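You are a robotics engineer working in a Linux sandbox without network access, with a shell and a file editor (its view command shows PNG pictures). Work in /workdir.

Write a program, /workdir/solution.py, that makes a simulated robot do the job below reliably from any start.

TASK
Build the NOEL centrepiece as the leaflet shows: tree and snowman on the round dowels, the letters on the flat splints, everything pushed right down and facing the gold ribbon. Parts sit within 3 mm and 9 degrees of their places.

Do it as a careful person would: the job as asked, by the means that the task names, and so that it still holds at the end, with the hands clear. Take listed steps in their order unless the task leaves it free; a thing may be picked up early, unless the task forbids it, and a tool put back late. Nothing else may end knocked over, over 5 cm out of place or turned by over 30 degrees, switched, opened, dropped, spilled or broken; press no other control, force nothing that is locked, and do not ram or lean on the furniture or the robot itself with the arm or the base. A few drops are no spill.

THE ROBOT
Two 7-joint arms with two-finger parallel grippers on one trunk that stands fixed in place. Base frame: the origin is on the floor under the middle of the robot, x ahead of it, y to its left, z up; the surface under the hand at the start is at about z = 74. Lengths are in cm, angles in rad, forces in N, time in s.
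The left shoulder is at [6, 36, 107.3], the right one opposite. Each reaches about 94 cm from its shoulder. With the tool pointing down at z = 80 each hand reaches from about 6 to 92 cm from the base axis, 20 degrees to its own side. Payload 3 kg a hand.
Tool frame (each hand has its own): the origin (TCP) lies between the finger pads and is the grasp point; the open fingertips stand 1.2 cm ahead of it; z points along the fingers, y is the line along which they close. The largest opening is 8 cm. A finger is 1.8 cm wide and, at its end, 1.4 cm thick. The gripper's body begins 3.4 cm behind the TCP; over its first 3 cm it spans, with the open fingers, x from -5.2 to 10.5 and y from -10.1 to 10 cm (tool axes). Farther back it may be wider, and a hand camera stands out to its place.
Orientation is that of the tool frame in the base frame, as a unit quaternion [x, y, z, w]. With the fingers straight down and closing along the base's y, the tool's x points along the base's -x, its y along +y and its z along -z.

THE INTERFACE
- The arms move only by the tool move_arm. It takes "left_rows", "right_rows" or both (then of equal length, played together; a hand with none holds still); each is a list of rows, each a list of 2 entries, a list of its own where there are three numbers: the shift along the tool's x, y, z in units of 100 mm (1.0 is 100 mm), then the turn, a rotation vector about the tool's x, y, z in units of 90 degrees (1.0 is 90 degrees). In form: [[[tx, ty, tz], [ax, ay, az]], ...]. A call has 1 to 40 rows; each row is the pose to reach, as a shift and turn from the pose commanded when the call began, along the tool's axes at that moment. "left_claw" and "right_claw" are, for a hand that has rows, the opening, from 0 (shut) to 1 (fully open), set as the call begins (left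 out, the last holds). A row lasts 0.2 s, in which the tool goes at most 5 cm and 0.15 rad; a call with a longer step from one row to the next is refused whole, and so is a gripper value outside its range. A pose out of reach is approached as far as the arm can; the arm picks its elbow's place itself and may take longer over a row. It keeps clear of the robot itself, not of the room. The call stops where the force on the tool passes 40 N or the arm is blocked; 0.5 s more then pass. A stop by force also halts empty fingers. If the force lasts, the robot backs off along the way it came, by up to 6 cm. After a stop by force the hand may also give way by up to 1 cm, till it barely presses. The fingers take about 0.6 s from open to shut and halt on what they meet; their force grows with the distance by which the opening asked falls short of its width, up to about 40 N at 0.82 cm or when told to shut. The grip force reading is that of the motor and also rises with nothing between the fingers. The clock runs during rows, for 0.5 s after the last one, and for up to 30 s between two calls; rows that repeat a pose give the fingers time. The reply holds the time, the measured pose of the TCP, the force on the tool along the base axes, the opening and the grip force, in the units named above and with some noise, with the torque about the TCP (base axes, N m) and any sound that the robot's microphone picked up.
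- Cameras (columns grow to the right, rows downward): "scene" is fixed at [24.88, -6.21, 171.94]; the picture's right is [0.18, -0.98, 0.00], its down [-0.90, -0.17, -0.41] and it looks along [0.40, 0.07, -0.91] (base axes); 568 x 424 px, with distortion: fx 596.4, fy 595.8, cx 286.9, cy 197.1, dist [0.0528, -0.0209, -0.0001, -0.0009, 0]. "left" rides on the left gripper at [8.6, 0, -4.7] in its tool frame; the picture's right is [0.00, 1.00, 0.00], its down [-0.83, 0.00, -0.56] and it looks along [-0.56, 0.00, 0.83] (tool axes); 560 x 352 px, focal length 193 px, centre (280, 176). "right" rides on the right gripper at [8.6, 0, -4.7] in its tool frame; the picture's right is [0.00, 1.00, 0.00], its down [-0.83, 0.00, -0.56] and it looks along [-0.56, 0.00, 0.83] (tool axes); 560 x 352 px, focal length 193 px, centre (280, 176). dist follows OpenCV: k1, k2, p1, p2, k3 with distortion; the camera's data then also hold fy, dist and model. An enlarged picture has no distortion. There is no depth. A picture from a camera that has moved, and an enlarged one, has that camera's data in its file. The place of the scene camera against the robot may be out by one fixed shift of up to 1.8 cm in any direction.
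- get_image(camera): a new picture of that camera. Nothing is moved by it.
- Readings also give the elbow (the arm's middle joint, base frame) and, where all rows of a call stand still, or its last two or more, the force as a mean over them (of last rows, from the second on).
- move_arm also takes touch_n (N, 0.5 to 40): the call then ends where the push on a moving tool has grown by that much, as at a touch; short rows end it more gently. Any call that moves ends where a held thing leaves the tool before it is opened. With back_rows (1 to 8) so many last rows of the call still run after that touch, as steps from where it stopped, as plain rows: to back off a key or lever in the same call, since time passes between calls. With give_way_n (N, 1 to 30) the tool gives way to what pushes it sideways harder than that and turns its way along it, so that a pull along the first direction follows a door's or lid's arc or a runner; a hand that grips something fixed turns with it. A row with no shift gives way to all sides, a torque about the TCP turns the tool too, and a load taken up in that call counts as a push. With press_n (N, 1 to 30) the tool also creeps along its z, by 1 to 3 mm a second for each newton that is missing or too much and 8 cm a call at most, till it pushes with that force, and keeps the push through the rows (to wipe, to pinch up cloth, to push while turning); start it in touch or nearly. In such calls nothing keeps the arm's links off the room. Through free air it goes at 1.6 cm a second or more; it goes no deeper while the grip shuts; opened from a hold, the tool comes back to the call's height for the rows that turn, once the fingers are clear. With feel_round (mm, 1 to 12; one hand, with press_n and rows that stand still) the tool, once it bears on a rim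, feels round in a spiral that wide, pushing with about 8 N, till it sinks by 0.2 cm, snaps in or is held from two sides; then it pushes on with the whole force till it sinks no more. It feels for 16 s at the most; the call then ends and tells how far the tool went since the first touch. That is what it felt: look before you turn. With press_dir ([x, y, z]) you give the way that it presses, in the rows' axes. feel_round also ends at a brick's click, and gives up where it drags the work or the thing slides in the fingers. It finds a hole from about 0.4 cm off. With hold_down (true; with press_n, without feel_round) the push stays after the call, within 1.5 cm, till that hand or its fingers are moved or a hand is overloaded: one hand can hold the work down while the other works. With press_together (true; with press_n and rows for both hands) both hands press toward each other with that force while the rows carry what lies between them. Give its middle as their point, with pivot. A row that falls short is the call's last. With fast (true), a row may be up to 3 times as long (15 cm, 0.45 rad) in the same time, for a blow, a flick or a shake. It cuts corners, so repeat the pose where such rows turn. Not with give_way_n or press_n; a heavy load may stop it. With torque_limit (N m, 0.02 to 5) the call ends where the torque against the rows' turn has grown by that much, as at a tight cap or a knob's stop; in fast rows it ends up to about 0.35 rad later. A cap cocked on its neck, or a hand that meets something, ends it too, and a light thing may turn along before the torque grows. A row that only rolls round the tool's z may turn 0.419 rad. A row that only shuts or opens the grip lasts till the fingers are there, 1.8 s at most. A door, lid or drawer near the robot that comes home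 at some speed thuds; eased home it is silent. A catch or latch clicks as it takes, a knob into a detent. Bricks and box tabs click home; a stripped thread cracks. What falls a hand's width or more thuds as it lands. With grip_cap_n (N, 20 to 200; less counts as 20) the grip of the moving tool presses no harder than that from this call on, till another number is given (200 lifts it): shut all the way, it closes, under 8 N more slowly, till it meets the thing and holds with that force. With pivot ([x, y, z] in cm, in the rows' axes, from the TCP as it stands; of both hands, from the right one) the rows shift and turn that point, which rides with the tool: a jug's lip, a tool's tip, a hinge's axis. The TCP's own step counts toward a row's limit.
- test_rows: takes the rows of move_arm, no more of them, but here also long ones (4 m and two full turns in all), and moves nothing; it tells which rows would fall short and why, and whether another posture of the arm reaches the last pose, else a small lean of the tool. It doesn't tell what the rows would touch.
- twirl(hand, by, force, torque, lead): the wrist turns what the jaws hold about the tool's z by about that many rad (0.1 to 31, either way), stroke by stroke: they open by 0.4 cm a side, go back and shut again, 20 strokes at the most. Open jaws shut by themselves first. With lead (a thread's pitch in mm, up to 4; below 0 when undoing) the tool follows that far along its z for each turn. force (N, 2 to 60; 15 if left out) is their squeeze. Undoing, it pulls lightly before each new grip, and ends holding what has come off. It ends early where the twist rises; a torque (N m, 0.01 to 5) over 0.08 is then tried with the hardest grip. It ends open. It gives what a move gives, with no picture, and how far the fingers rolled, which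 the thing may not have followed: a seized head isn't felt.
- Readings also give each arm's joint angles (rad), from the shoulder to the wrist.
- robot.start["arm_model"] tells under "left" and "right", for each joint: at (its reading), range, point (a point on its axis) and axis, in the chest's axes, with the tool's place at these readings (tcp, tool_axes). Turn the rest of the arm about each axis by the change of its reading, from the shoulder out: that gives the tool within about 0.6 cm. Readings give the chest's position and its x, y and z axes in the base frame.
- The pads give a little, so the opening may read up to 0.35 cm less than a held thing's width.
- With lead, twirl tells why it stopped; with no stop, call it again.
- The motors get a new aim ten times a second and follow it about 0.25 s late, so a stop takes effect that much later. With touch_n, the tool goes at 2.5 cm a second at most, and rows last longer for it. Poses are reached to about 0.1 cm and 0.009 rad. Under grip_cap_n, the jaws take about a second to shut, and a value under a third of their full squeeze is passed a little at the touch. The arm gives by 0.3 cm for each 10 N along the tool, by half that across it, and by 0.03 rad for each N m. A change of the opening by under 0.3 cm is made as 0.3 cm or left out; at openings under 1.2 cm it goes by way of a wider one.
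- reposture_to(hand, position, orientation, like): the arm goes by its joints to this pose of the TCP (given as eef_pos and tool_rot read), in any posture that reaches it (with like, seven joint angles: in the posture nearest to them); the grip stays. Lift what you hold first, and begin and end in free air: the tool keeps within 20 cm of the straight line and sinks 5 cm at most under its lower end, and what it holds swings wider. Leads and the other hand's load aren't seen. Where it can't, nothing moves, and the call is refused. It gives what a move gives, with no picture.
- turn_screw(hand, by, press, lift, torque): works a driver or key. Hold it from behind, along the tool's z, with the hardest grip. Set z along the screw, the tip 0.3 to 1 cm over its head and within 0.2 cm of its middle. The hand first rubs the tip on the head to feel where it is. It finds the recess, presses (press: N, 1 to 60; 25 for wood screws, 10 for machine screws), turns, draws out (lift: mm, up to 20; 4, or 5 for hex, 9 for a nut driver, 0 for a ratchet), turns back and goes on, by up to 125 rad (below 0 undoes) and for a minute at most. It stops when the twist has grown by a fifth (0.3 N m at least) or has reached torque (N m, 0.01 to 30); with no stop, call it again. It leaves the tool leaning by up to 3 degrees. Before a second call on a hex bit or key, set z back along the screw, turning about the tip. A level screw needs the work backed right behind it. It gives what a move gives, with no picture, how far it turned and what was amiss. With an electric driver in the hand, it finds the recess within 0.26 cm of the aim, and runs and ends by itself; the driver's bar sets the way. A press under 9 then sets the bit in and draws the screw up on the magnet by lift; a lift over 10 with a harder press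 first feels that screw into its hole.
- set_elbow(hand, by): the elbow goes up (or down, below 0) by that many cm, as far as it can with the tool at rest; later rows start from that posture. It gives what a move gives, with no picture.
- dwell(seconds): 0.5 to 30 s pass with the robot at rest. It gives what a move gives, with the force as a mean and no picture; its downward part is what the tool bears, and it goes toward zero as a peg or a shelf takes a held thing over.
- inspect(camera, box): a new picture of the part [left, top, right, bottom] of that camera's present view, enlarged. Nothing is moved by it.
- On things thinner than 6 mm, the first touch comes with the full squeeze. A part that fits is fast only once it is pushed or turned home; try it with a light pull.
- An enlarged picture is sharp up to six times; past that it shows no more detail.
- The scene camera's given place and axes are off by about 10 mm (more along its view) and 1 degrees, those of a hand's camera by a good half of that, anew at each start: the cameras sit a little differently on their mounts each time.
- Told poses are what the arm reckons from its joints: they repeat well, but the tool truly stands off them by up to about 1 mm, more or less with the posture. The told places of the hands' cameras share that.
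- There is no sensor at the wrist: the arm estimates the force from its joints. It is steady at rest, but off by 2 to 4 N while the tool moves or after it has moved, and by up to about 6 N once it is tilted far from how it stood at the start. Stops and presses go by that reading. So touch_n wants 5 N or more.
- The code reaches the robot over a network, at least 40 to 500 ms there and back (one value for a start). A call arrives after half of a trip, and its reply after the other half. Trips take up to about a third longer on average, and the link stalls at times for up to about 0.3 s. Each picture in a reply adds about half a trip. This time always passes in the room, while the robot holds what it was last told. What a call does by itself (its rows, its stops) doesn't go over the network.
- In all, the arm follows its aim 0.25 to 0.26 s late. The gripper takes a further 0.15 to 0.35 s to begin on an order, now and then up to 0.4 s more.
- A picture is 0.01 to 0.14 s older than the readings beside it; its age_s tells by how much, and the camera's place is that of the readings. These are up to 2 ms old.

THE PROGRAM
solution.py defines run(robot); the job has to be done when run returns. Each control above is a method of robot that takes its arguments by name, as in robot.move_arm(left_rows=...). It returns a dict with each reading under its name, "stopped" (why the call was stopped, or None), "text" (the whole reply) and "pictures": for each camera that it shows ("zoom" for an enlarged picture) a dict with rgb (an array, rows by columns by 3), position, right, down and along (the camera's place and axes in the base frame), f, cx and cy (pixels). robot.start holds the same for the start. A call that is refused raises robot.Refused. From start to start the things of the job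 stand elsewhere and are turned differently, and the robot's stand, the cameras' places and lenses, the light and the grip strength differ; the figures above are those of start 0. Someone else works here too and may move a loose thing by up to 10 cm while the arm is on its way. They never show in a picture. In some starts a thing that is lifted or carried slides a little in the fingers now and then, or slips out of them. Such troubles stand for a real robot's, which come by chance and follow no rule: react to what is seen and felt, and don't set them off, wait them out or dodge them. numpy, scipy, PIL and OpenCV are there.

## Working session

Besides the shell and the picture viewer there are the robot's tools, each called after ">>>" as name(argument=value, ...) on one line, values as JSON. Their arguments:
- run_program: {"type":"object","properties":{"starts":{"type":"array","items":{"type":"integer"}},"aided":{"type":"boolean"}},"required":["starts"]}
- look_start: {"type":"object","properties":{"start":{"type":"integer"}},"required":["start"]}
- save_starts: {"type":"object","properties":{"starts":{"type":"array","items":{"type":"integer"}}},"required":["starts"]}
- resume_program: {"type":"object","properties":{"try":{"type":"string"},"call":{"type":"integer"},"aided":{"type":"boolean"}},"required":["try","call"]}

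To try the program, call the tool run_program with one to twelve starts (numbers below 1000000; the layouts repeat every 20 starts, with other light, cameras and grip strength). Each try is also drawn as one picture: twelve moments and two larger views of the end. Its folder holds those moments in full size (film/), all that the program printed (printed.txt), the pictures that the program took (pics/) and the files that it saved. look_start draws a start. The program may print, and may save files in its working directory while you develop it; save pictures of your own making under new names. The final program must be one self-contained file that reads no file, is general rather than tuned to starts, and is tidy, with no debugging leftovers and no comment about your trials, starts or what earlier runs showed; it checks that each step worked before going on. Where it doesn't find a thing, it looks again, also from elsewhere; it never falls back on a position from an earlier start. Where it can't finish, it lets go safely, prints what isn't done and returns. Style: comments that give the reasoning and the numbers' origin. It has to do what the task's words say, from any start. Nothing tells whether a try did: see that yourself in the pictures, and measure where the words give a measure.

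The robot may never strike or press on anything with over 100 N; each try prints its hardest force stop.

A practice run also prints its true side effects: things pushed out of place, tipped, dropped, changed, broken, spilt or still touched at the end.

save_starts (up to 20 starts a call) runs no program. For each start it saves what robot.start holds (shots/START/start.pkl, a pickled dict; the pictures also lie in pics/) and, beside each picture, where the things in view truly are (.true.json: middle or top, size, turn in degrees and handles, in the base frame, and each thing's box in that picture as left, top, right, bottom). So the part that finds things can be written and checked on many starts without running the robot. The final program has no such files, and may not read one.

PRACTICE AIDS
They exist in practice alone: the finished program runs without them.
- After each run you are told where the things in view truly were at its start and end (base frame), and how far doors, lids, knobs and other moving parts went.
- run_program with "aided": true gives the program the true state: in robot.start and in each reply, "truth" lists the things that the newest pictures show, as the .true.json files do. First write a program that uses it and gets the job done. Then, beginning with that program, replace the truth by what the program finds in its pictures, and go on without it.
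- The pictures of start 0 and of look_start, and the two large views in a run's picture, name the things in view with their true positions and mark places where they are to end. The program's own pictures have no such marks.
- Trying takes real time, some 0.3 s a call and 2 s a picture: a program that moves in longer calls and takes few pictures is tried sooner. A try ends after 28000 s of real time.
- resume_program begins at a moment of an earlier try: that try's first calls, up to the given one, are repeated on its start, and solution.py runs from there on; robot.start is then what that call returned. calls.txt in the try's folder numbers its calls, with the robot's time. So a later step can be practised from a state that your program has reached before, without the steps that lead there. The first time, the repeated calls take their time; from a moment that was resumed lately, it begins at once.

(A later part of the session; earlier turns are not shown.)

```bash
cd /workdir; ls; ls runs | tail -20; wc -l dev/src/*.py
```

```text
__pycache__
dev
pics
runs
shots
solution.py
start0
019_start0
020_start4
021_start4
022_start4
023_start4
024_start4
025_start4
026_start4
027_start4
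028_start4
029_start4
030_start4
031_start4
032_start4
033_start4
034_start4
035_start21
035_start22
035_start23
035_start25
   84 dev/src/a_head.py
  137 dev/src/b_shape.py
   70 dev/src/b_yparts.py
  183 dev/src/c_view.py
   89 dev/src/c_wsearch.py
  123 dev/src/c_xplinth.py
  209 dev/src/d_arm.py
   61 dev/src/d_hand.py
  237 dev/src/e_bench.py
   81 dev/src/f_plan.py
  431 dev/src/g_job.py
 1705 total
```

```bash
cd /workdir; cat dev/src/g_job.py
```

```text
# ---------------------------------------------------------------- the job

BERTH = 1.5  # what the hand and its load keep from all things on their way
HOVER = 6.0  # from here the camera shows a part with its neighbours
TOUCH_FORCE = 8.0  # twice the error of the force reading
# Hand poses for calibration, over the plinth: x, y to the arm's side, z, yaw to that side, pitch.
# Turns about all axes tell the camera's place on the hand from the plinth's place.
CALIBRATION = ((-8, 9, 17, 0, 0), (0, 5, 17, 1.2, 0), (3, 0, 16, 0, 0.3), (-1, -9, 16, -0.2, 0),
               (-7, 0, 16, 0, -0.35), (0, -5, 17, -1.3, 0), (2, 0, 17, -2.9, 0))
# Where to aim again after a miss: a slot takes its splint from 1.1 mm across and 2 mm along.
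NUDGES = ((0, 0, 0), (0, 0, 0), (0.13, 0, 0), (-0.13, 0, 0), (0, 0.22, 0), (0, -0.22, 0))


def viewpoint(target, yaw, back, height):
    """The tool pose that has the camera so far back from and over a target."""
    tool = tool_pose((0, 0, 0), yaw)
    return shifted(tool, target + turn(EZ * yaw) @ (-back, 0, height) - apply(tool, MOUNT[:3, 3]))


def around(points, margin):
    """The points, each moved out by a margin along every axis."""
    return (np.reshape(points, (-1, 1, 3)) + margin * np.vstack([np.eye(3), -np.eye(3)])).reshape(-1, 3)


class Job:
    def __init__(self, robot):
        self.arms = []
        self.arms += [Arm(robot, name, self.arms) for name in ("left", "right")]
        self.bench = None

    # ------------------------------------------------------------ getting about

    def route(self, arm, start, goal, load, relief):
        """Up, across as low as is clear, and down."""
        points = hand_points(arm.width, load.grip.width if load else FULL_OPENING)
        if load:
            points = np.vstack([points, apply(load.pose, load.part.shape.skin)])
        path = [start, *arm.between(start, [goal], 1.0, 0.08)]
        height = BERTH + max(p[2, 3] + relief.rise(apply(p, points), BERTH) for p in path)
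        return [at_height(p, max(p[2, 3], height)) for p in (start, goal)]

    def over(self, arm, goal):
        """The way from here to a goal, or to as near over it as is clear."""
        return self.route(arm, arm.aim, goal, arm.load, self.bench.relief())

    def park(self, arm):
        """Puts a hand high and out to its side, where the other arm never needs the room."""
        home = tool_pose((36, 44 * arm.side, 112))
        if gap(arm.aim, home)[0] > 2:
            way = self.over(arm, home) if self.bench else (at_height(arm.aim, 108), home)
            arm.attempt(*way if arm.reaches(*way) else [at_height(arm.aim, 112)])
        if (arm.twisted() or gap(arm.aim, home)[0] > 2) and arm.measured[2, 3] > 105:
            arm.untwist(home)

    def call(self, arm):
        """Makes room for an arm."""
        for other in self.arms:
            if other is not arm or arm.twisted():
                self.park(other)

    # ------------------------------------------------------------ looking

    def find_plinth(self):
        for x, y in ((36, 24), (46, 20), (30, 30)):
            for arm in self.arms:
                arm.move(at_height(arm.aim, 112), tool_pose((x, y * arm.side, 112)))
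            plinth = guess_plinth([arm.picture() for arm in self.arms])
            if plinth is not None:
                yield plinth

    def calibrate(self, arm, plinth):
        """Finds the camera's mount and white from the plinth's holes. Returns the plinth's pose, or None."""
        self.call(arm)
        views, pixels = [], []
        for x, y, z, yaw, pitch in CALIBRATION:
            goal = tool_pose(plinth[:3, 3] + (x, y * arm.side, z), yaw * arm.side, EY * pitch)
            if arm.reaches(goal):
                arm.move(goal)
                views.append(arm.picture(around(apply(plinth, PLINTH.corners * (1, 1, 0)), 0.5)))
        # The plinth's outline looks the same from both ends; its holes don't.
        flips = [(p, [match_holes(view, p) for view in views]) for p in (plinth, plinth @ pose(axes=turn(EZ * np.pi)))]
        plinth, matches = max(flips, key=lambda flip: sum(score for _, score in flip[1]))
        pixels = [holes for holes, _ in matches]
        if np.isfinite(pixels).sum() < 2 * 20:
            return None
        mount, plinth, miss = calibrate(views, pixels, plinth)
        if miss > 0.08:
            return None
        arm.mount, arm.gains = mount, white_gains(views, plinth)
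        return plinth

    def look_round(self, arm, target, back=14, height=30, turned=0.0):
        """Wide views of a place from four sides."""
        self.call(arm)
        views = []
        for yaw in (-3.0, -1.55, 0, 1.4):
            goal = viewpoint(target, (yaw + turned) * arm.side, back, height)
            way = self.over(arm, goal) if self.bench else [at_height(arm.aim, goal[2, 3]), goal]
            if arm.reaches(*way):
                arm.move(*way)
                views.append(arm.panorama())
        return views

    def prepare(self):
        """Calibrates both cameras on the plinth, and finds everything else with them."""
        for guess in self.find_plinth():
            views, plinths = [], []
            for arm in self.arms:
                plinths.append(self.calibrate(arm, guess))
                if plinths[-1] is None:
                    break
                views += self.look_round(arm, apply(plinths[-1], (4, 0, BOARD_TOP)) + EY * 23 * arm.side)
            else:
                self.bench = Bench(pose(np.mean(plinths, 0)[:3, 3], plinths[0][:3, :3]))
                self.bench.find(views)
                return
        raise Mishap("the plinth was not found")

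    def find_missing(self):
        """Looks for what is missing: where it was last, then all over, from new sides each time."""
        bench = self.bench
        sides = [apply(bench.frame, (4, y, BOARD_TOP)) for y in (23, -23, 0)]
        for turned, back, height in ((0, 14, 30), (0.5, 11, 26), (-0.5, 16, 34)):
            missing = [thing for thing in bench.things if thing.pose is None]
            last = [np.r_[thing.last_place[:2], sides[0][2]] for thing in missing if thing.last_place is not None]
            for target in last[:1] + sides:
                if all(thing.pose is not None for thing in missing):
                    return
                arm = min(self.arms, key=lambda arm: np.linalg.norm(arm.shoulder - target))
                bench.find(self.look_round(arm, target, back, height, turned))

    def views_of(self, arm, points, tool):
        """Close views of points from both sides of a tool pose. The arm keeps its posture, so its
        small errors are the same in these views as in the work that follows."""
        views = []
        for side in (4, -4):
            way = self.over(arm, shifted(tool, side * unit(tool[:3, 1] * (1, 1, 0))))
            if arm.reaches(*way):
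                arm.move(*way)
                views.append(arm.picture(points))
        return views

    def in_hand(self, arm, rises=(0,)):
        """The pose of the held part in the tool frame. It may have ridden up by one of the rises,
        or else have slid or tipped between the pads."""
        part, grip, last = arm.load
        if not arm.holds():
            raise Mishap("it is not in the hand")
        view = arm.picture(around(apply(arm.measured @ last, part.shape.corners), 1.0))
        # The pads give: the opening reads 1.7 mm under what the pictures show.
        squash = (min((arm.width + 0.17) / grip.width, 1), 0.04) if part.foam else (1, 1e-4)
        pads, best = pose(EZ * PAD_MIDDLE), (None, 0)
        guesses = [shifted(view.tool @ last, EZ * rise) for rise in rises]
        for tipped, x, z in itertools.product((0, 0.2, -0.2), (0, 0.6, -0.6), (0, 0.6, -0.6, 1.2, -1.2)):
            guesses.append(view.tool @ pads @ pose((x, 0, z), turn(EY * tipped)) @ inverse(pads) @ last)
        for count, guess in enumerate(guesses, 1):
            placed, score, _ = self.bench.fit(
                part, guess, [view], spread=(0.15, 0.08, 0.12, 0.02, 0.06, 0.05), axes=view.tool[:3, :3],
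                pivot=apply(inverse(last), EZ * PAD_MIDDLE), squash=squash, slack=1e-3)
            if score > best[1] + 0.02:
                best = inverse(view.tool) @ placed, score
            if count >= len(rises) and best[1] > (0.9 if part.shape.paint == "red" else 0.72):
                break
        held, score = best
        if score < 0.3:
            raise Mishap("it can't be made out in the hand")
        distance, angle = gap(held, last)
        if distance > 0.3 or angle > 0.1:
            arm.load = Load(part, grip, held)
        # The squash draws a slot that is off the middle of the grip towards it.
        return pose(held[:3, 3] * (1, squash[0], 1), held[:3, :3])

    def sight(self, arm, part, hover):
        """Where a part's hole opens, or its peg ends, as this hand sees it."""
        bench, peg = self.bench, part.peg
        mouth = apply(bench.frame, part.seat + EZ * part.depth)
        views = self.views_of(arm, around(mouth, 2.5 if peg else 1.5), hover)
        if peg:
            placed, score, seen = bench.fit(peg, peg.pose, views, spread=(0.3, 0.3, 0.1, 0.03, 0.03, 0.05),
                                            pivot=EZ * peg.height, slack=0.02)
            if seen > 1 and score < 0.3:
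                peg.lose()
                peg.done = False
                raise Mishap(f"{peg.name} is not in its place")
            peg.pose = placed
            return apply(placed, EZ * peg.height)
        seen = [hole_near(view, mouth) for view in views]
        return np.mean([point for point in seen if point is not None] or [mouth], 0)

    def examine(self, arm, part):
        """Looks at a part on its seat from the front. It is done if it sits as it should."""
        bench, guess = self.bench, part.pose
        views = self.views_of(arm, around(apply(guess, part.shape.corners), 1.0), viewpoint(part.place(), 0, 11, 13))
        fits = [bench.fit(part, shifted(guess, EZ * z), views, spread=(0.25, 0.25, 0.3, 0.05, 0.05, 0.15), slack=0.02)
                for z in np.arange(0, part.slide + 1.1, 0.5)]
        placed, score, _ = max(fits, key=lambda entry: entry[1])
        if score < 0.35:
            part.lose()
            raise Mishap("it is not on its seat")
        part.pose = placed
        faults = bench.faults(part, placed)
        part.done = not faults
        if faults:
            raise Mishap("it is " + " and ".join(faults))

    # ------------------------------------------------------------ handling

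    def feasible(self, plans, limit=np.inf):
        """The best of the plans that its arm can follow all the way."""
        tried = []
        for plan in plans:
            arm, part = plan.arm, plan.part
            grasp, release = plan.start @ plan.grip.tool, shifted(plan.goal @ plan.grip.tool, EZ * plan.rise)
            if plan.cost > limit or len(tried) == 15:
                break
            if any(other is arm and gap(grasp, a)[1] + gap(release, b)[1] < 0.2 for other, a, b in tried):
                continue
            tried.append((arm, grasp, release))
            self.call(arm)
            load, hover = Load(part, plan.grip, inverse(plan.grip.tool)), shifted(release, EZ * (part.depth + 4 - plan.rise))
            if arm.reaches(*self.over(arm, shifted(grasp, EZ * HOVER)), grasp,
                           *self.route(arm, grasp, hover, load, self.bench.relief(part)), release):
                return plan
        return None

    def detour(self, planner, limit):
        """A plan that stands a part elsewhere, from where it can be seated."""
        for spot in planner.free_spots():
            legs = [(planner.plans(planner.part.pose, [goal]), planner.to_seat(goal)) for goal in planner.stood_on(spot)]
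            for first, second in sorted(filter(all, legs), key=lambda leg: leg[0][0].cost + 2 * leg[1][0].cost)[:3]:
                plan = first[0].cost < limit and self.feasible(second, limit) and self.feasible(first, limit)
                if plan:
                    return plan
        return None

    def clearing(self, part, limit):
        """A plan that takes the neighbour away that hinders the fingers most."""
        options = []
        for other in self.bench.loose_near(part, 12):
            cost = min((plan.cost for plan in Planner(self.bench, self.arms, part, other).to_seat(part.pose)), default=np.inf)
            if cost <= limit:
                options.append((cost, np.linalg.norm(other.place() - part.place()), other))
        for *_, other in sorted(options, key=lambda option: option[:2]):
            mover = Planner(self.bench, self.arms, other)
            goals = [goal for spot in mover.free_spots(8) if np.linalg.norm(spot - part.place()) > 10
                     for goal in mover.stood_on(spot)]
            plan = self.feasible(mover.plans(other.pose, goals), limit)
            if plan:
                return plan
        return None

    def next_step(self, part):
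        """The plan that seats a part. Where that is tight or out of reach, one that makes it much easier."""
        planner = Planner(self.bench, self.arms, part)
        plan = self.feasible(planner.to_seat(part.pose))
        if not self.bench.threaded(part) and (not plan or plan.cost > 3.2 and not part.moved):
            limit = plan.cost - 1.2 if plan else np.inf
            plan = part.stances and self.detour(planner, limit) or self.clearing(part, limit) or plan
        if not plan:
            raise Mishap("there is no room for a grip")
        return plan

    def approach(self, plan):
        """Brings the open fingers round a part."""
        arm, part, grip, bench = plan.arm, plan.part, plan.grip, self.bench
        self.call(arm)
        arm.move(*self.over(arm, shifted(part.pose @ grip.tool, EZ * HOVER)), opening=plan.opening)
        # Someone may have moved things meanwhile: look before going down, and again before closing.
        wide, views = arm.picture(), [arm.picture(around(apply(part.pose, part.shape.corners), 1.5))]
        if not all([*(bench.refit(other, [wide], False) for other in bench.loose_near(part, 14)), bench.refit(part, views)]):
            raise Mishap("something has been moved")
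        if not any(free is grip for _, free, _ in Planner(bench, self.arms, part).grasps(part.pose)):
            raise Mishap("the grip has no room")
        grasp = part.pose @ grip.tool
        arm.move(at_height(grasp, arm.aim[2, 3]), shifted(grasp, EZ * 4))
        if arm.attempt(grasp, step=0.5, touch_n=TOUCH_FORCE) and arm.measured[2, 3] > grasp[2, 3] + 0.2:
            raise Mishap("the fingers met something")

    def take(self, plan):
        """Closes on a part, anew until the grip is steady and central: a ball may dodge the pads."""
        arm, part, grip = plan.arm, plan.part, plan.grip
        for tries_left in reversed(range(5)):
            if not self.bench.refit(part, [arm.picture(around(apply(part.pose, part.shape.corners), 0.8))]):
                raise Mishap("it has moved")
            shift = (part.pose @ grip.tool - arm.measured)[:3, 3] * (1, 1, 0)
            if np.linalg.norm(shift) > 0.08:
                arm.move(shifted(arm.aim, shift), step=0.3)
            stood, steady = part.pose, arm.close(grip.shut)
            # The jaws centre the part and square it to the pads.
            slid = (inverse(arm.measured) @ stood @ grip.tool)[:3, 3] * (1, 0, 1)
            arm.load = Load(part, grip, pose(slid) @ inverse(grip.tool))
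            part.lose()
            held = self.in_hand(arm) if arm.holds() or not grip.shut or not tries_left else arm.load.pose
            if not tries_left or steady and arm.holds() and abs((held @ grip.tool)[0, 3]) < 0.5:
                return
            arm.claw(plan.opening)
            part.pose, arm.load = shifted(stood, (arm.measured @ held - stood)[:3, 3] * (1, 1, 0)), None

    def pick(self, plan):
        arm = plan.arm
        self.approach(plan)
        self.take(plan)
        arm.move(shifted(arm.aim, EZ * 3), step=0.5, touch_n=2 * TOUCH_FORCE)
        arm.move(*self.over(arm, arm.aim))
        self.in_hand(arm)

    def let_go(self, arm, placed):
        part, grip, _ = arm.load
        arm.claw(grip.width + 2 * LET_GO)
        part.pose, arm.load = placed, None
        arm.move(shifted(arm.aim, EZ * 3), step=0.8)

    def sink(self, arm, goal, tool, way):
        """Pushes the held part down its last way to a pose. Returns whether it went on rather than
        stood on a rim: then it rides up in the fingers before the arm feels it, so the picture decides."""
        arm.attempt(goal @ tool, step=0.12, touch_n=1.25 * TOUCH_FORCE)
        x, y, z = (arm.measured @ self.in_hand(arm, (0, way / 2, way)) - goal)[:3, 3]
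        return np.hypot(x, y) < 0.3 and z < way - 0.17

    def insert(self, plan):
        arm, part, seat = plan.arm, plan.part, plan.goal
        planner = Planner(self.bench, self.arms, part)
        for nudge in NUDGES:
            hover = shifted(seat @ inverse(arm.load.pose), EZ * (part.depth + 4))
            entry = pose(self.sight(arm, part, hover) + self.bench.frame[:3, :3] @ nudge, seat[:3, :3])
            arm.move(*self.over(arm, hover))
            for height in (1.2, 0.35):
                tool = inverse(self.in_hand(arm))
                arm.move(shifted(entry, EZ * height) @ tool, step=1.5, touch_n=TOUCH_FORCE)
            # A loose dowel is drawn upright by what goes onto it; a splint stays as it was seen.
            end = seat if part.peg and part.peg.shape is DOWEL else at_height(entry, seat[2, 3])
            rise = planner.release(end @ tool, plan.grip, part.slide)[1]
            if rise > part.slide + 0.3:
                raise Mishap("it has slid too far in the fingers")
            if self.sink(arm, shifted(entry, -EZ * 0.55), tool, 0.55):
                # Squashed foam has a narrow hole and jams on the peg. Pushed on, a tier or the hat
                # spreads the jaws; a ball or a letter would ride up in them, so the jaws give way first.
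                if part.shape.paint in ("white", "red") and arm.width < 0.86 * plan.grip.width - 0.17:
                    arm.claw(plan.grip.width - 0.3)
                # Where the hand has room, go 1 mm past the seat: the arm's give makes that 3 N.
                last = shifted(end, EZ * (min(rise, part.slide) or -0.1))
                arm.attempt(last @ tool, step=0.25, touch_n=1.5 * TOUCH_FORCE)
                # A letter that is not on its splint topples.
                if part.shape.paint != "red" or self.sink(arm, last, tool, 0.8):
                    self.let_go(arm, end)
                    return self.examine(arm, part)
            arm.move(at_height(arm.aim, hover[2, 3]), step=1.0)
        raise Mishap("it won't go on")

    def adjust(self, plan):
        """Turns a part that is on its peg and pushes it down, in a grip too loose to narrow its hole."""
        arm, part, grip = plan.arm, plan.part, plan.grip
        self.approach(plan)
        arm.close(grip.width - 0.35 if part.foam else 0)
        arm.load = Load(part, grip, inverse(arm.measured) @ part.pose)
        goal = shifted(plan.goal, EZ * (plan.rise or -0.1) + (part.pose - plan.goal)[:3, 3] * (1, 1, 0))
        arm.attempt(goal @ inverse(arm.load.pose), step=0.25, touch_n=1.5 * TOUCH_FORCE)
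        self.let_go(arm, plan.goal)
        self.examine(arm, part)

    def set_down(self, plan):
        arm = plan.arm
        arm.move(*self.over(arm, plan.goal @ inverse(arm.load.pose)))
        tool = plan.goal @ inverse(self.in_hand(arm))
        arm.move(shifted(tool, EZ * 0.8), step=1.5)
        arm.attempt(tool, step=0.15, touch_n=TOUCH_FORCE)
        self.let_go(arm, plan.goal)
        plan.part.moved = True

    def put_away(self, arm):
        """Stands the held part on a free spot."""
        part, grip, _ = arm.load
        tool, planner = inverse(self.in_hand(arm)), Planner(self.bench, [arm], part)
        goals = [goal for spot in planner.free_spots() for goal in planner.stood_on(spot)]
        costs = [cost + strain for cost, _, (strain,) in (planner.release(goal @ tool, grip, 0) for goal in goals)]
        for cost, goal in sorted(zip(costs, goals), key=lambda entry: entry[0]):
            if cost < np.inf and arm.reaches(*self.over(arm, goal @ tool), goal @ tool):
                return self.set_down(Plan(0, arm, part, grip, 0, None, goal, 0))

    def recover(self):
        """After a mishap: lifts the hands clear and frees them."""
        for arm in self.arms:
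            try:
                if arm.load:
                    arm.load.part.last_place = arm.measured[:3, 3]
                    if not arm.holds():
                        arm.claw(arm.load.grip.width + 2 * LET_GO)
                        arm.load = None
                arm.move(*self.over(arm, arm.aim))
                if arm.load:
                    self.put_away(arm)
            except Mishap:
                pass
            if arm.load:
                arm.claw(FULL_OPENING)
                arm.load = None

    def build(self, part):
        """Works on one part until it is done. Returns whether it is."""
        for _ in range(6):
            try:
                self.find_missing()
                if part.pose is None or part.peg and not part.peg.done:
                    break
                plan = self.next_step(part)
                if self.bench.threaded(part):
                    self.adjust(plan)
                    return True
                self.pick(plan)
                if plan.part is part and gap(plan.goal, self.bench.seat(part))[0] < 0.01:
                    self.insert(plan)
                    return True
                self.set_down(plan)
            except Mishap as mishap:
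                print(f"{part.name}: {mishap}")
                self.recover()
        return False

    def work(self):
        self.prepare()
        for part in self.bench.parts:
            if not part.done and not self.build(part):
                break
        for arm in self.arms:
            self.park(arm)
        undone = [part.name for part in self.bench.parts if not part.done]
        print("Not done: " + ", ".join(undone) if undone else "The centrepiece is built.")


def run(robot):
    Job(robot).work()
```

```bash
cd /workdir; cat dev/src/a_head.py dev/src/b_shape.py dev/src/b_yparts.py
```

```text
"""Builds the NOEL centrepiece in the leaflet's order."""
import itertools
from collections import namedtuple

import cv2
import numpy as np
from scipy import linalg, ndimage
from scipy.optimize import least_squares
from scipy.spatial import ConvexHull, KDTree
from scipy.spatial.transform import Rotation

# ---------------------------------------------------------------- geometry
# Lengths are in cm. A pose is a 4 x 4 matrix.

EX, EY, EZ = np.eye(3)


def unit(v):
    return np.asarray(v, float) / max(np.linalg.norm(v), 1e-12)


def turn(rotvec):
    return Rotation.from_rotvec(np.asarray(rotvec, float)).as_matrix()


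def rotvec_of(matrix):
    return Rotation.from_matrix(matrix[:3, :3]).as_rotvec()


def pose(place=(0, 0, 0), axes=None):
    result = np.eye(4)
    result[:3, 3] = place
    if axes is not None:
        result[:3, :3] = axes
    return result


def squared(p):
    """The pose with its axes made square again, after rounding or many products."""
    return pose(p[:3, 3], turn(rotvec_of(p)))


def inverse(p):
    return pose(-p[:3, :3].T @ p[:3, 3], p[:3, :3].T)


def apply(p, points):
    return np.asarray(points, float) @ p[:3, :3].T + p[:3, 3]


def shifted(p, shift):
    return pose(p[:3, 3] + np.asarray(shift, float), p[:3, :3])


def at_height(p, z):
    return shifted(p, EZ * (z - p[2, 3]))


def wrap(angle):
    return (angle + np.pi) % (2 * np.pi) - np.pi


def swing(a, b):
    """The shortest turn, as a rotation vector, that takes direction a to direction b."""
    axis = np.cross(a, b)
    if np.linalg.norm(axis) < 1e-9:
        axis = np.cross(a, EX if abs(a[0]) < 0.9 else EY) * 1e-9
    return unit(axis) * np.arctan2(np.linalg.norm(axis), np.dot(a, b))


def tilt_of(p):
    """How far a part's own z leans from upright."""
    return np.arccos(np.clip(p[2, 2], -1, 1))


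def yaw_of(p):
    """A part's turn about the vertical, once its lean is taken out."""
    upright = turn(swing(p[:3, 2], EZ)) @ p[:3, :3]
    return np.arctan2(upright[1, 0], upright[0, 0])


def gap(a, b):
    """The distance and the angle between two poses."""
    return np.linalg.norm(a[:3, 3] - b[:3, 3]), np.linalg.norm(rotvec_of(a[:3, :3] @ b[:3, :3].T))
# ---------------------------------------------------------------- shapes

# Each paint is a box in log(red / green), log(blue / green) and brightness (the plinth's top is 1).
PAINTS = {
    "red": ((0.6, -0.5, 0.08), (9, 0.6, 9)),
    "green": ((-9, -9, 0.08), (-0.4, -0.2, 9)),
    "gold": ((0.0, -9, 0.12), (0.6, -0.5, 9)),
    "orange": ((0.35, -9, 0.3), (1.2, -0.2, 9)),
    "wood": ((0.05, -0.9, 0.12), (0.5, -0.15, 9)),
    "cream": ((0.0, -0.4, 0.4), (0.2, -0.08, 9)),
    "white": ((-0.12, -0.2, 0.35), (0.14, 0.12, 9)),
    "black": ((-0.12, -0.2, 0), (0.25, 0.12, 0.36)),
    "dark": ((-9, -9, 0), (9, 9, 0.55)),
}
PAINT_BOXES = np.array(list(PAINTS.values()), np.float32)


def box(low, high):
    return np.array(list(itertools.product(*zip(low, high))), float)


def lathe(profile, facets=32):
    """Corner points of a solid turned about z, from its (radius, height) pairs."""
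    angles = np.arange(facets) * 2 * np.pi / facets
    return np.array([(r * np.cos(a), r * np.sin(a), z) for r, z in profile for a in angles])


def prism(outline, thickness):
    """Corner points of a plate that faces -x, from its outline as a reader sees it (right, up)."""
    return np.array([(x, -u, z) for u, z in outline for x in (-thickness / 2, thickness / 2)])


class Convex:
    def __init__(self, corners):
        self.hull = ConvexHull(corners)
        self.corners = self.hull.points[self.hull.vertices]
        planes = np.unique(self.hull.equations.round(5), axis=0)
        self.normals, self.offsets = planes[:, :3], planes[:, 3]
        self.middle = self.corners.mean(0)
        self.radius = np.linalg.norm(corners - self.middle, axis=1).max()

    def distance(self, points):
        """How far points lie outside, below 0 for those inside; a little short round corners."""
        return (points @ self.normals.T + self.offsets).max(-1)

    def hides(self, eye, points):
        """Which points have this piece between themselves and the eye."""
        rays = points - eye
        hidden = np.sum(np.cross(rays, self.middle - eye) ** 2, 1) < self.radius ** 2 * np.sum(rays ** 2, 1)
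        if hidden.any():
            slope = rays[hidden] @ self.normals.T + 1e-12
            crossing = -(self.normals @ eye + self.offsets) / slope
            enter = np.where(slope < 0, crossing, 0).max(1, initial=0)
            hidden[hidden] = enter < np.where(slope > 0, crossing, 1).min(1, initial=1)
        return hidden

    def edges(self, spacing):
        """Rows of (point, tangent, one face's normal, the other's, length) along the edges."""
        hull, rows = self.hull, []
        for face, corner in np.argwhere(hull.neighbors > np.arange(len(hull.neighbors))[:, None]):
            first, second = hull.equations[[face, hull.neighbors[face, corner]], :3]
            if first @ second < 0.99999:
                a, b = hull.points[np.delete(hull.simplices[face], corner)]
                length = np.linalg.norm(b - a)
                count = max(round(length / spacing), 1)
                rows += [(*(a + s * (b - a)), *((b - a) / length), *first, *second, length / count)
                         for s in (np.arange(count) + 0.5) / count]
        return np.array(rows)

    def skin(self, spacing):
        """Points all over the surface."""
        points = [self.corners]
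        for a, b, c in self.hull.points[self.hull.simplices]:
            count = int(np.ceil(max(np.linalg.norm([b - a, c - a, c - b], axis=1)) / spacing * 1.5))
            steps = np.array([(i, j) for i in range(count + 1) for j in range(count + 1 - i)]) / count
            points.append(a + steps @ (b - a, c - a))
        points = np.vstack(points)
        return points[np.unique(np.round(points / spacing * 1.3), axis=0, return_index=True)[1]]


class Shape:
    """A union of painted convex pieces, with sample points on the edges that a camera can see.
    Marks are painted circles on it: (paint, middle, normal, radius)."""

    def __init__(self, pieces, marks=(), spacing=0.2):
        self.paint, self.marks = pieces[0][0], marks
        self.pieces = [Convex(corners) for _, corners in pieces]
        self.corners = np.vstack([piece.corners for piece in self.pieces])
        self.middle = (self.corners.min(0) + self.corners.max(0)) / 2
        self.radius = np.linalg.norm(self.corners - self.middle, axis=1).max()
        self.skin = np.vstack([piece.skin(2 * spacing) for piece in self.pieces])
        self.core = np.vstack([(piece.corners + piece.middle) / 2 for piece in self.pieces])
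        rows, paints = [], []
        for (paint, _), piece in zip(pieces, self.pieces):
            edges = piece.edges(spacing)
            # An edge that lies on an earlier piece is there already, or is none. Nor is there
            # one where a later piece carries on from either face.
            for other in self.pieces[:len(rows)]:
                edges = edges[other.distance(edges[:, :3]) > 1e-3]
            for other in self.pieces[len(rows) + 1:]:
                for a, b in ((6, 9), (9, 6)):
                    probe = edges[:, :3] + 0.02 * edges[:, a:a + 3] - 0.005 * edges[:, b:b + 3]
                    edges = edges[other.distance(probe) > 0]
            rows.append(np.c_[edges, edges[:, 6:9] + edges[:, 9:12], np.zeros(len(edges))])
            paints += [paint] * len(edges)
        for paint, middle, normal, radius in marks:
            for out in lathe([(1, 0)], 12) @ turn(swing(EZ, normal)).T:
                rows.append([[*(middle + radius * out), *np.cross(normal, out), *normal, *normal, 0.2, *out, 1]])
                paints.append(paint)
        rows = np.vstack(rows)
        self.points, self.tangents, self.first, self.second = np.split(rows[:, :12], 4, 1)
        self.lengths, self.outward, self.marked = rows[:, 12], rows[:, 13:16], rows[:, 16] > 0
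        self.paints = np.array([list(PAINTS).index(paint) for paint in paints])
        self.sharp = np.sum(self.first * self.second, 1) < np.cos(0.6)
        # Sight is tested just off the surface; a hole's rim lies under its chamfer.
        self.lifted = self.points + np.where(self.marked[:, None], 0.2, 0.015) * (self.first + self.second) / 2

    def distance(self, points):
        return np.min([piece.distance(points) for piece in self.pieces], 0)

    def holds(self, points):
        """Whether any of the points lies well inside: a quarter of the way to a piece's middle."""
        return any(piece.distance(points).min() < piece.distance(piece.middle) / 4 for piece in self.pieces)

    def hides(self, eye, points):
        return np.any([piece.hides(eye, points) for piece in self.pieces], 0)

    def visible(self, eye):
        """The samples that show as edges from the eye, and which of them are creases, not outline."""
        rays = eye - self.points
        rays /= np.linalg.norm(rays, axis=1)[:, None]
        first, second = np.sum(rays * self.first, 1), np.sum(rays * self.second, 1)
        crease = (first > 0.1) & (second > 0.1) & self.sharp
        shown = np.where(self.marked, first > 0.4, crease | (first * second < 0))
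        index = np.flatnonzero(shown & (np.abs(np.sum(rays * self.tangents, 1)) < 0.93))
        index = index[~self.hides(eye, self.lifted[index])]
        return index, crease[index]
# ---------------------------------------------------------------- the kit
# Sizes are as measured in close pictures of the kit. A part's frame lies in the middle of its foot, on
# its hole or slot, z up; in its place its axes are the plinth's, so its front faces -x.


def bar(left, right, low, high):
    return [(left, low), (right, low), (right, high), (left, high)]


def letter_shape(outlines):
    return Shape([("red", prism(outline, 2.0)) for outline in outlines])


def letter_o():
    corner = [(1.15 + 1.4 * np.cos(a), 1.7 + 1.4 * np.sin(a)) for a in np.radians((0, 30, 60, 90))]
    quarters = list(itertools.product((-1, 1), repeat=2))
    sides = [[(s * u, 3.1 + t * v) for u, v in [*corner, (1.05, 3.1)] for t in (-1, 1)] for s in (-1, 1)]
    ends = [bar(-1.15, 1.15, 0, 1.5), bar(-1.15, 1.15, 4.7, 6.2)]
    fillets = [[(s * u, 3.1 + t * v) for u, v in ((1.05, 1.6), (0.6, 1.6), (1.05, 1.15))] for s, t in quarters]
    return letter_shape(sides + ends + fillets)


def tier_shape(radius, top):
    return Shape([("green", lathe([(radius, 0), (radius, 0.72), (top, 1.93)]))],
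                 [("dark", EZ * 1.83, EZ, 0.32), ("dark", EZ * 0.1, -EZ, 0.32)])


def star_shape():
    tips = [((1.9, 0.85)[k % 2] * np.sin(k * np.pi / 5), 2.6 + (1.9, 0.85)[k % 2] * np.cos(k * np.pi / 5))
            for k in range(10)]
    points = [prism([(0, 2.6), tips[k - 1], tips[k], tips[k + 1]], 1.0) for k in range(0, 10, 2)]
    foot = [lathe([(1.0, 0), (1.0, 0.18), (0.7, 0.35)], 24), lathe([(0.55, 0.2), (0.55, 1.5), (0.3, 2.0)], 24)]
    return Shape([("gold", piece) for piece in points + foot])


def ball_shape(radius, height, beads, extras=()):
    """A ball with its middle at a height, cut flat at both ends and bored through; beads are
    (paint, bearing, elevation, radius)."""
    angles = np.linspace(-1, 1, 11) * np.arcsin(height / radius)
    marks = [("dark", EZ * (height + s * (height - 0.04)), s * EZ, 0.38) for s in (1, -1)]
    for paint, bearing, elevation, size in beads:
        out = turn(EZ * bearing) @ (-np.cos(elevation), 0, np.sin(elevation))
        marks.append((paint, EZ * height + out * (radius + 0.03), out, size))
    return Shape([("white", lathe([(radius * np.cos(a), height + radius * np.sin(a)) for a in angles], 24)), *extras],
                 marks)


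DOWEL = Shape([("wood", lathe([(0.135, 0), (0.3, 0.35), (0.3, 10.55), (0.135, 10.9)], 16))])
SPLINT = Shape([("wood", np.vstack([box((-0.15, -0.4, 0.25), (0.15, 0.4, 2.95)),
                                    box((-0.063, -0.24, 0), (0.063, 0.24, 3.2))]))], spacing=0.1)
TIERS = [tier_shape(*radii) for radii in ((2.8, 1.7), (2.3, 1.2), (1.8, 0.7), (1.3, 0.6))]
STAR = star_shape()
BODY = ball_shape(2.5, 2.25, [("red", 0, elevation, 0.2) for elevation in (0.45, 0.09, -0.25)])
HEAD = ball_shape(1.95, 1.75, [("black", bearing, 0.29, 0.17) for bearing in (-0.38, 0.38)],
                  [("orange", lathe([(0.27, 1.8), (0.05, 2.92)], 12) @ turn(EY * -np.pi / 2).T + EZ * 1.75)])
HAT = Shape([("black", lathe([(1.7, 0), (1.7, 0.24)])), ("red", lathe([(1.11, 0.24), (1.11, 0.73)])),
             ("black", lathe([(1.1, 0.73), (1.11, 2.1)]))])
# The N's slot is under its left leg, the others' in their middles.
LETTER_N = letter_shape([bar(-0.75, 0.75, 0, 6.2), bar(2.85, 4.35, 0, 6.2),
                         [(-0.75, 6.2), (0.75, 6.2), (4.35, 0), (2.85, 0)]])
LETTER_O = letter_o()
LETTER_E = letter_shape([bar(-2.25, -0.65, 0, 6.2), bar(-0.65, 2.25, 0, 1.5), bar(-0.65, 1.75, 2.4, 3.8),
                         bar(-0.65, 2.25, 4.7, 6.2)])
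LETTER_L = letter_shape([bar(-2.2, -0.6, 0, 6.2), bar(-0.6, 2.2, 0, 1.5)])

DOWEL_RACK = Shape([("wood", box((-1.3, -3.3, 0), (1.3, 3.3, 2.4)))])
SPLINT_RACK = Shape([("wood", box((-1.3, -5.2, 0), (1.3, 5.2, 1.4)))])
# The leaflet leans back on its props; its frame lies under the middle of its lower edge.
LEAFLET = Shape([("cream", np.array([(x, y, z) for x, z in ((0, 0.4), (15.3, 26.9), (19.3, 0), (0.7, 0))
                                     for y in (-21, 21)]))], spacing=0.8)
```

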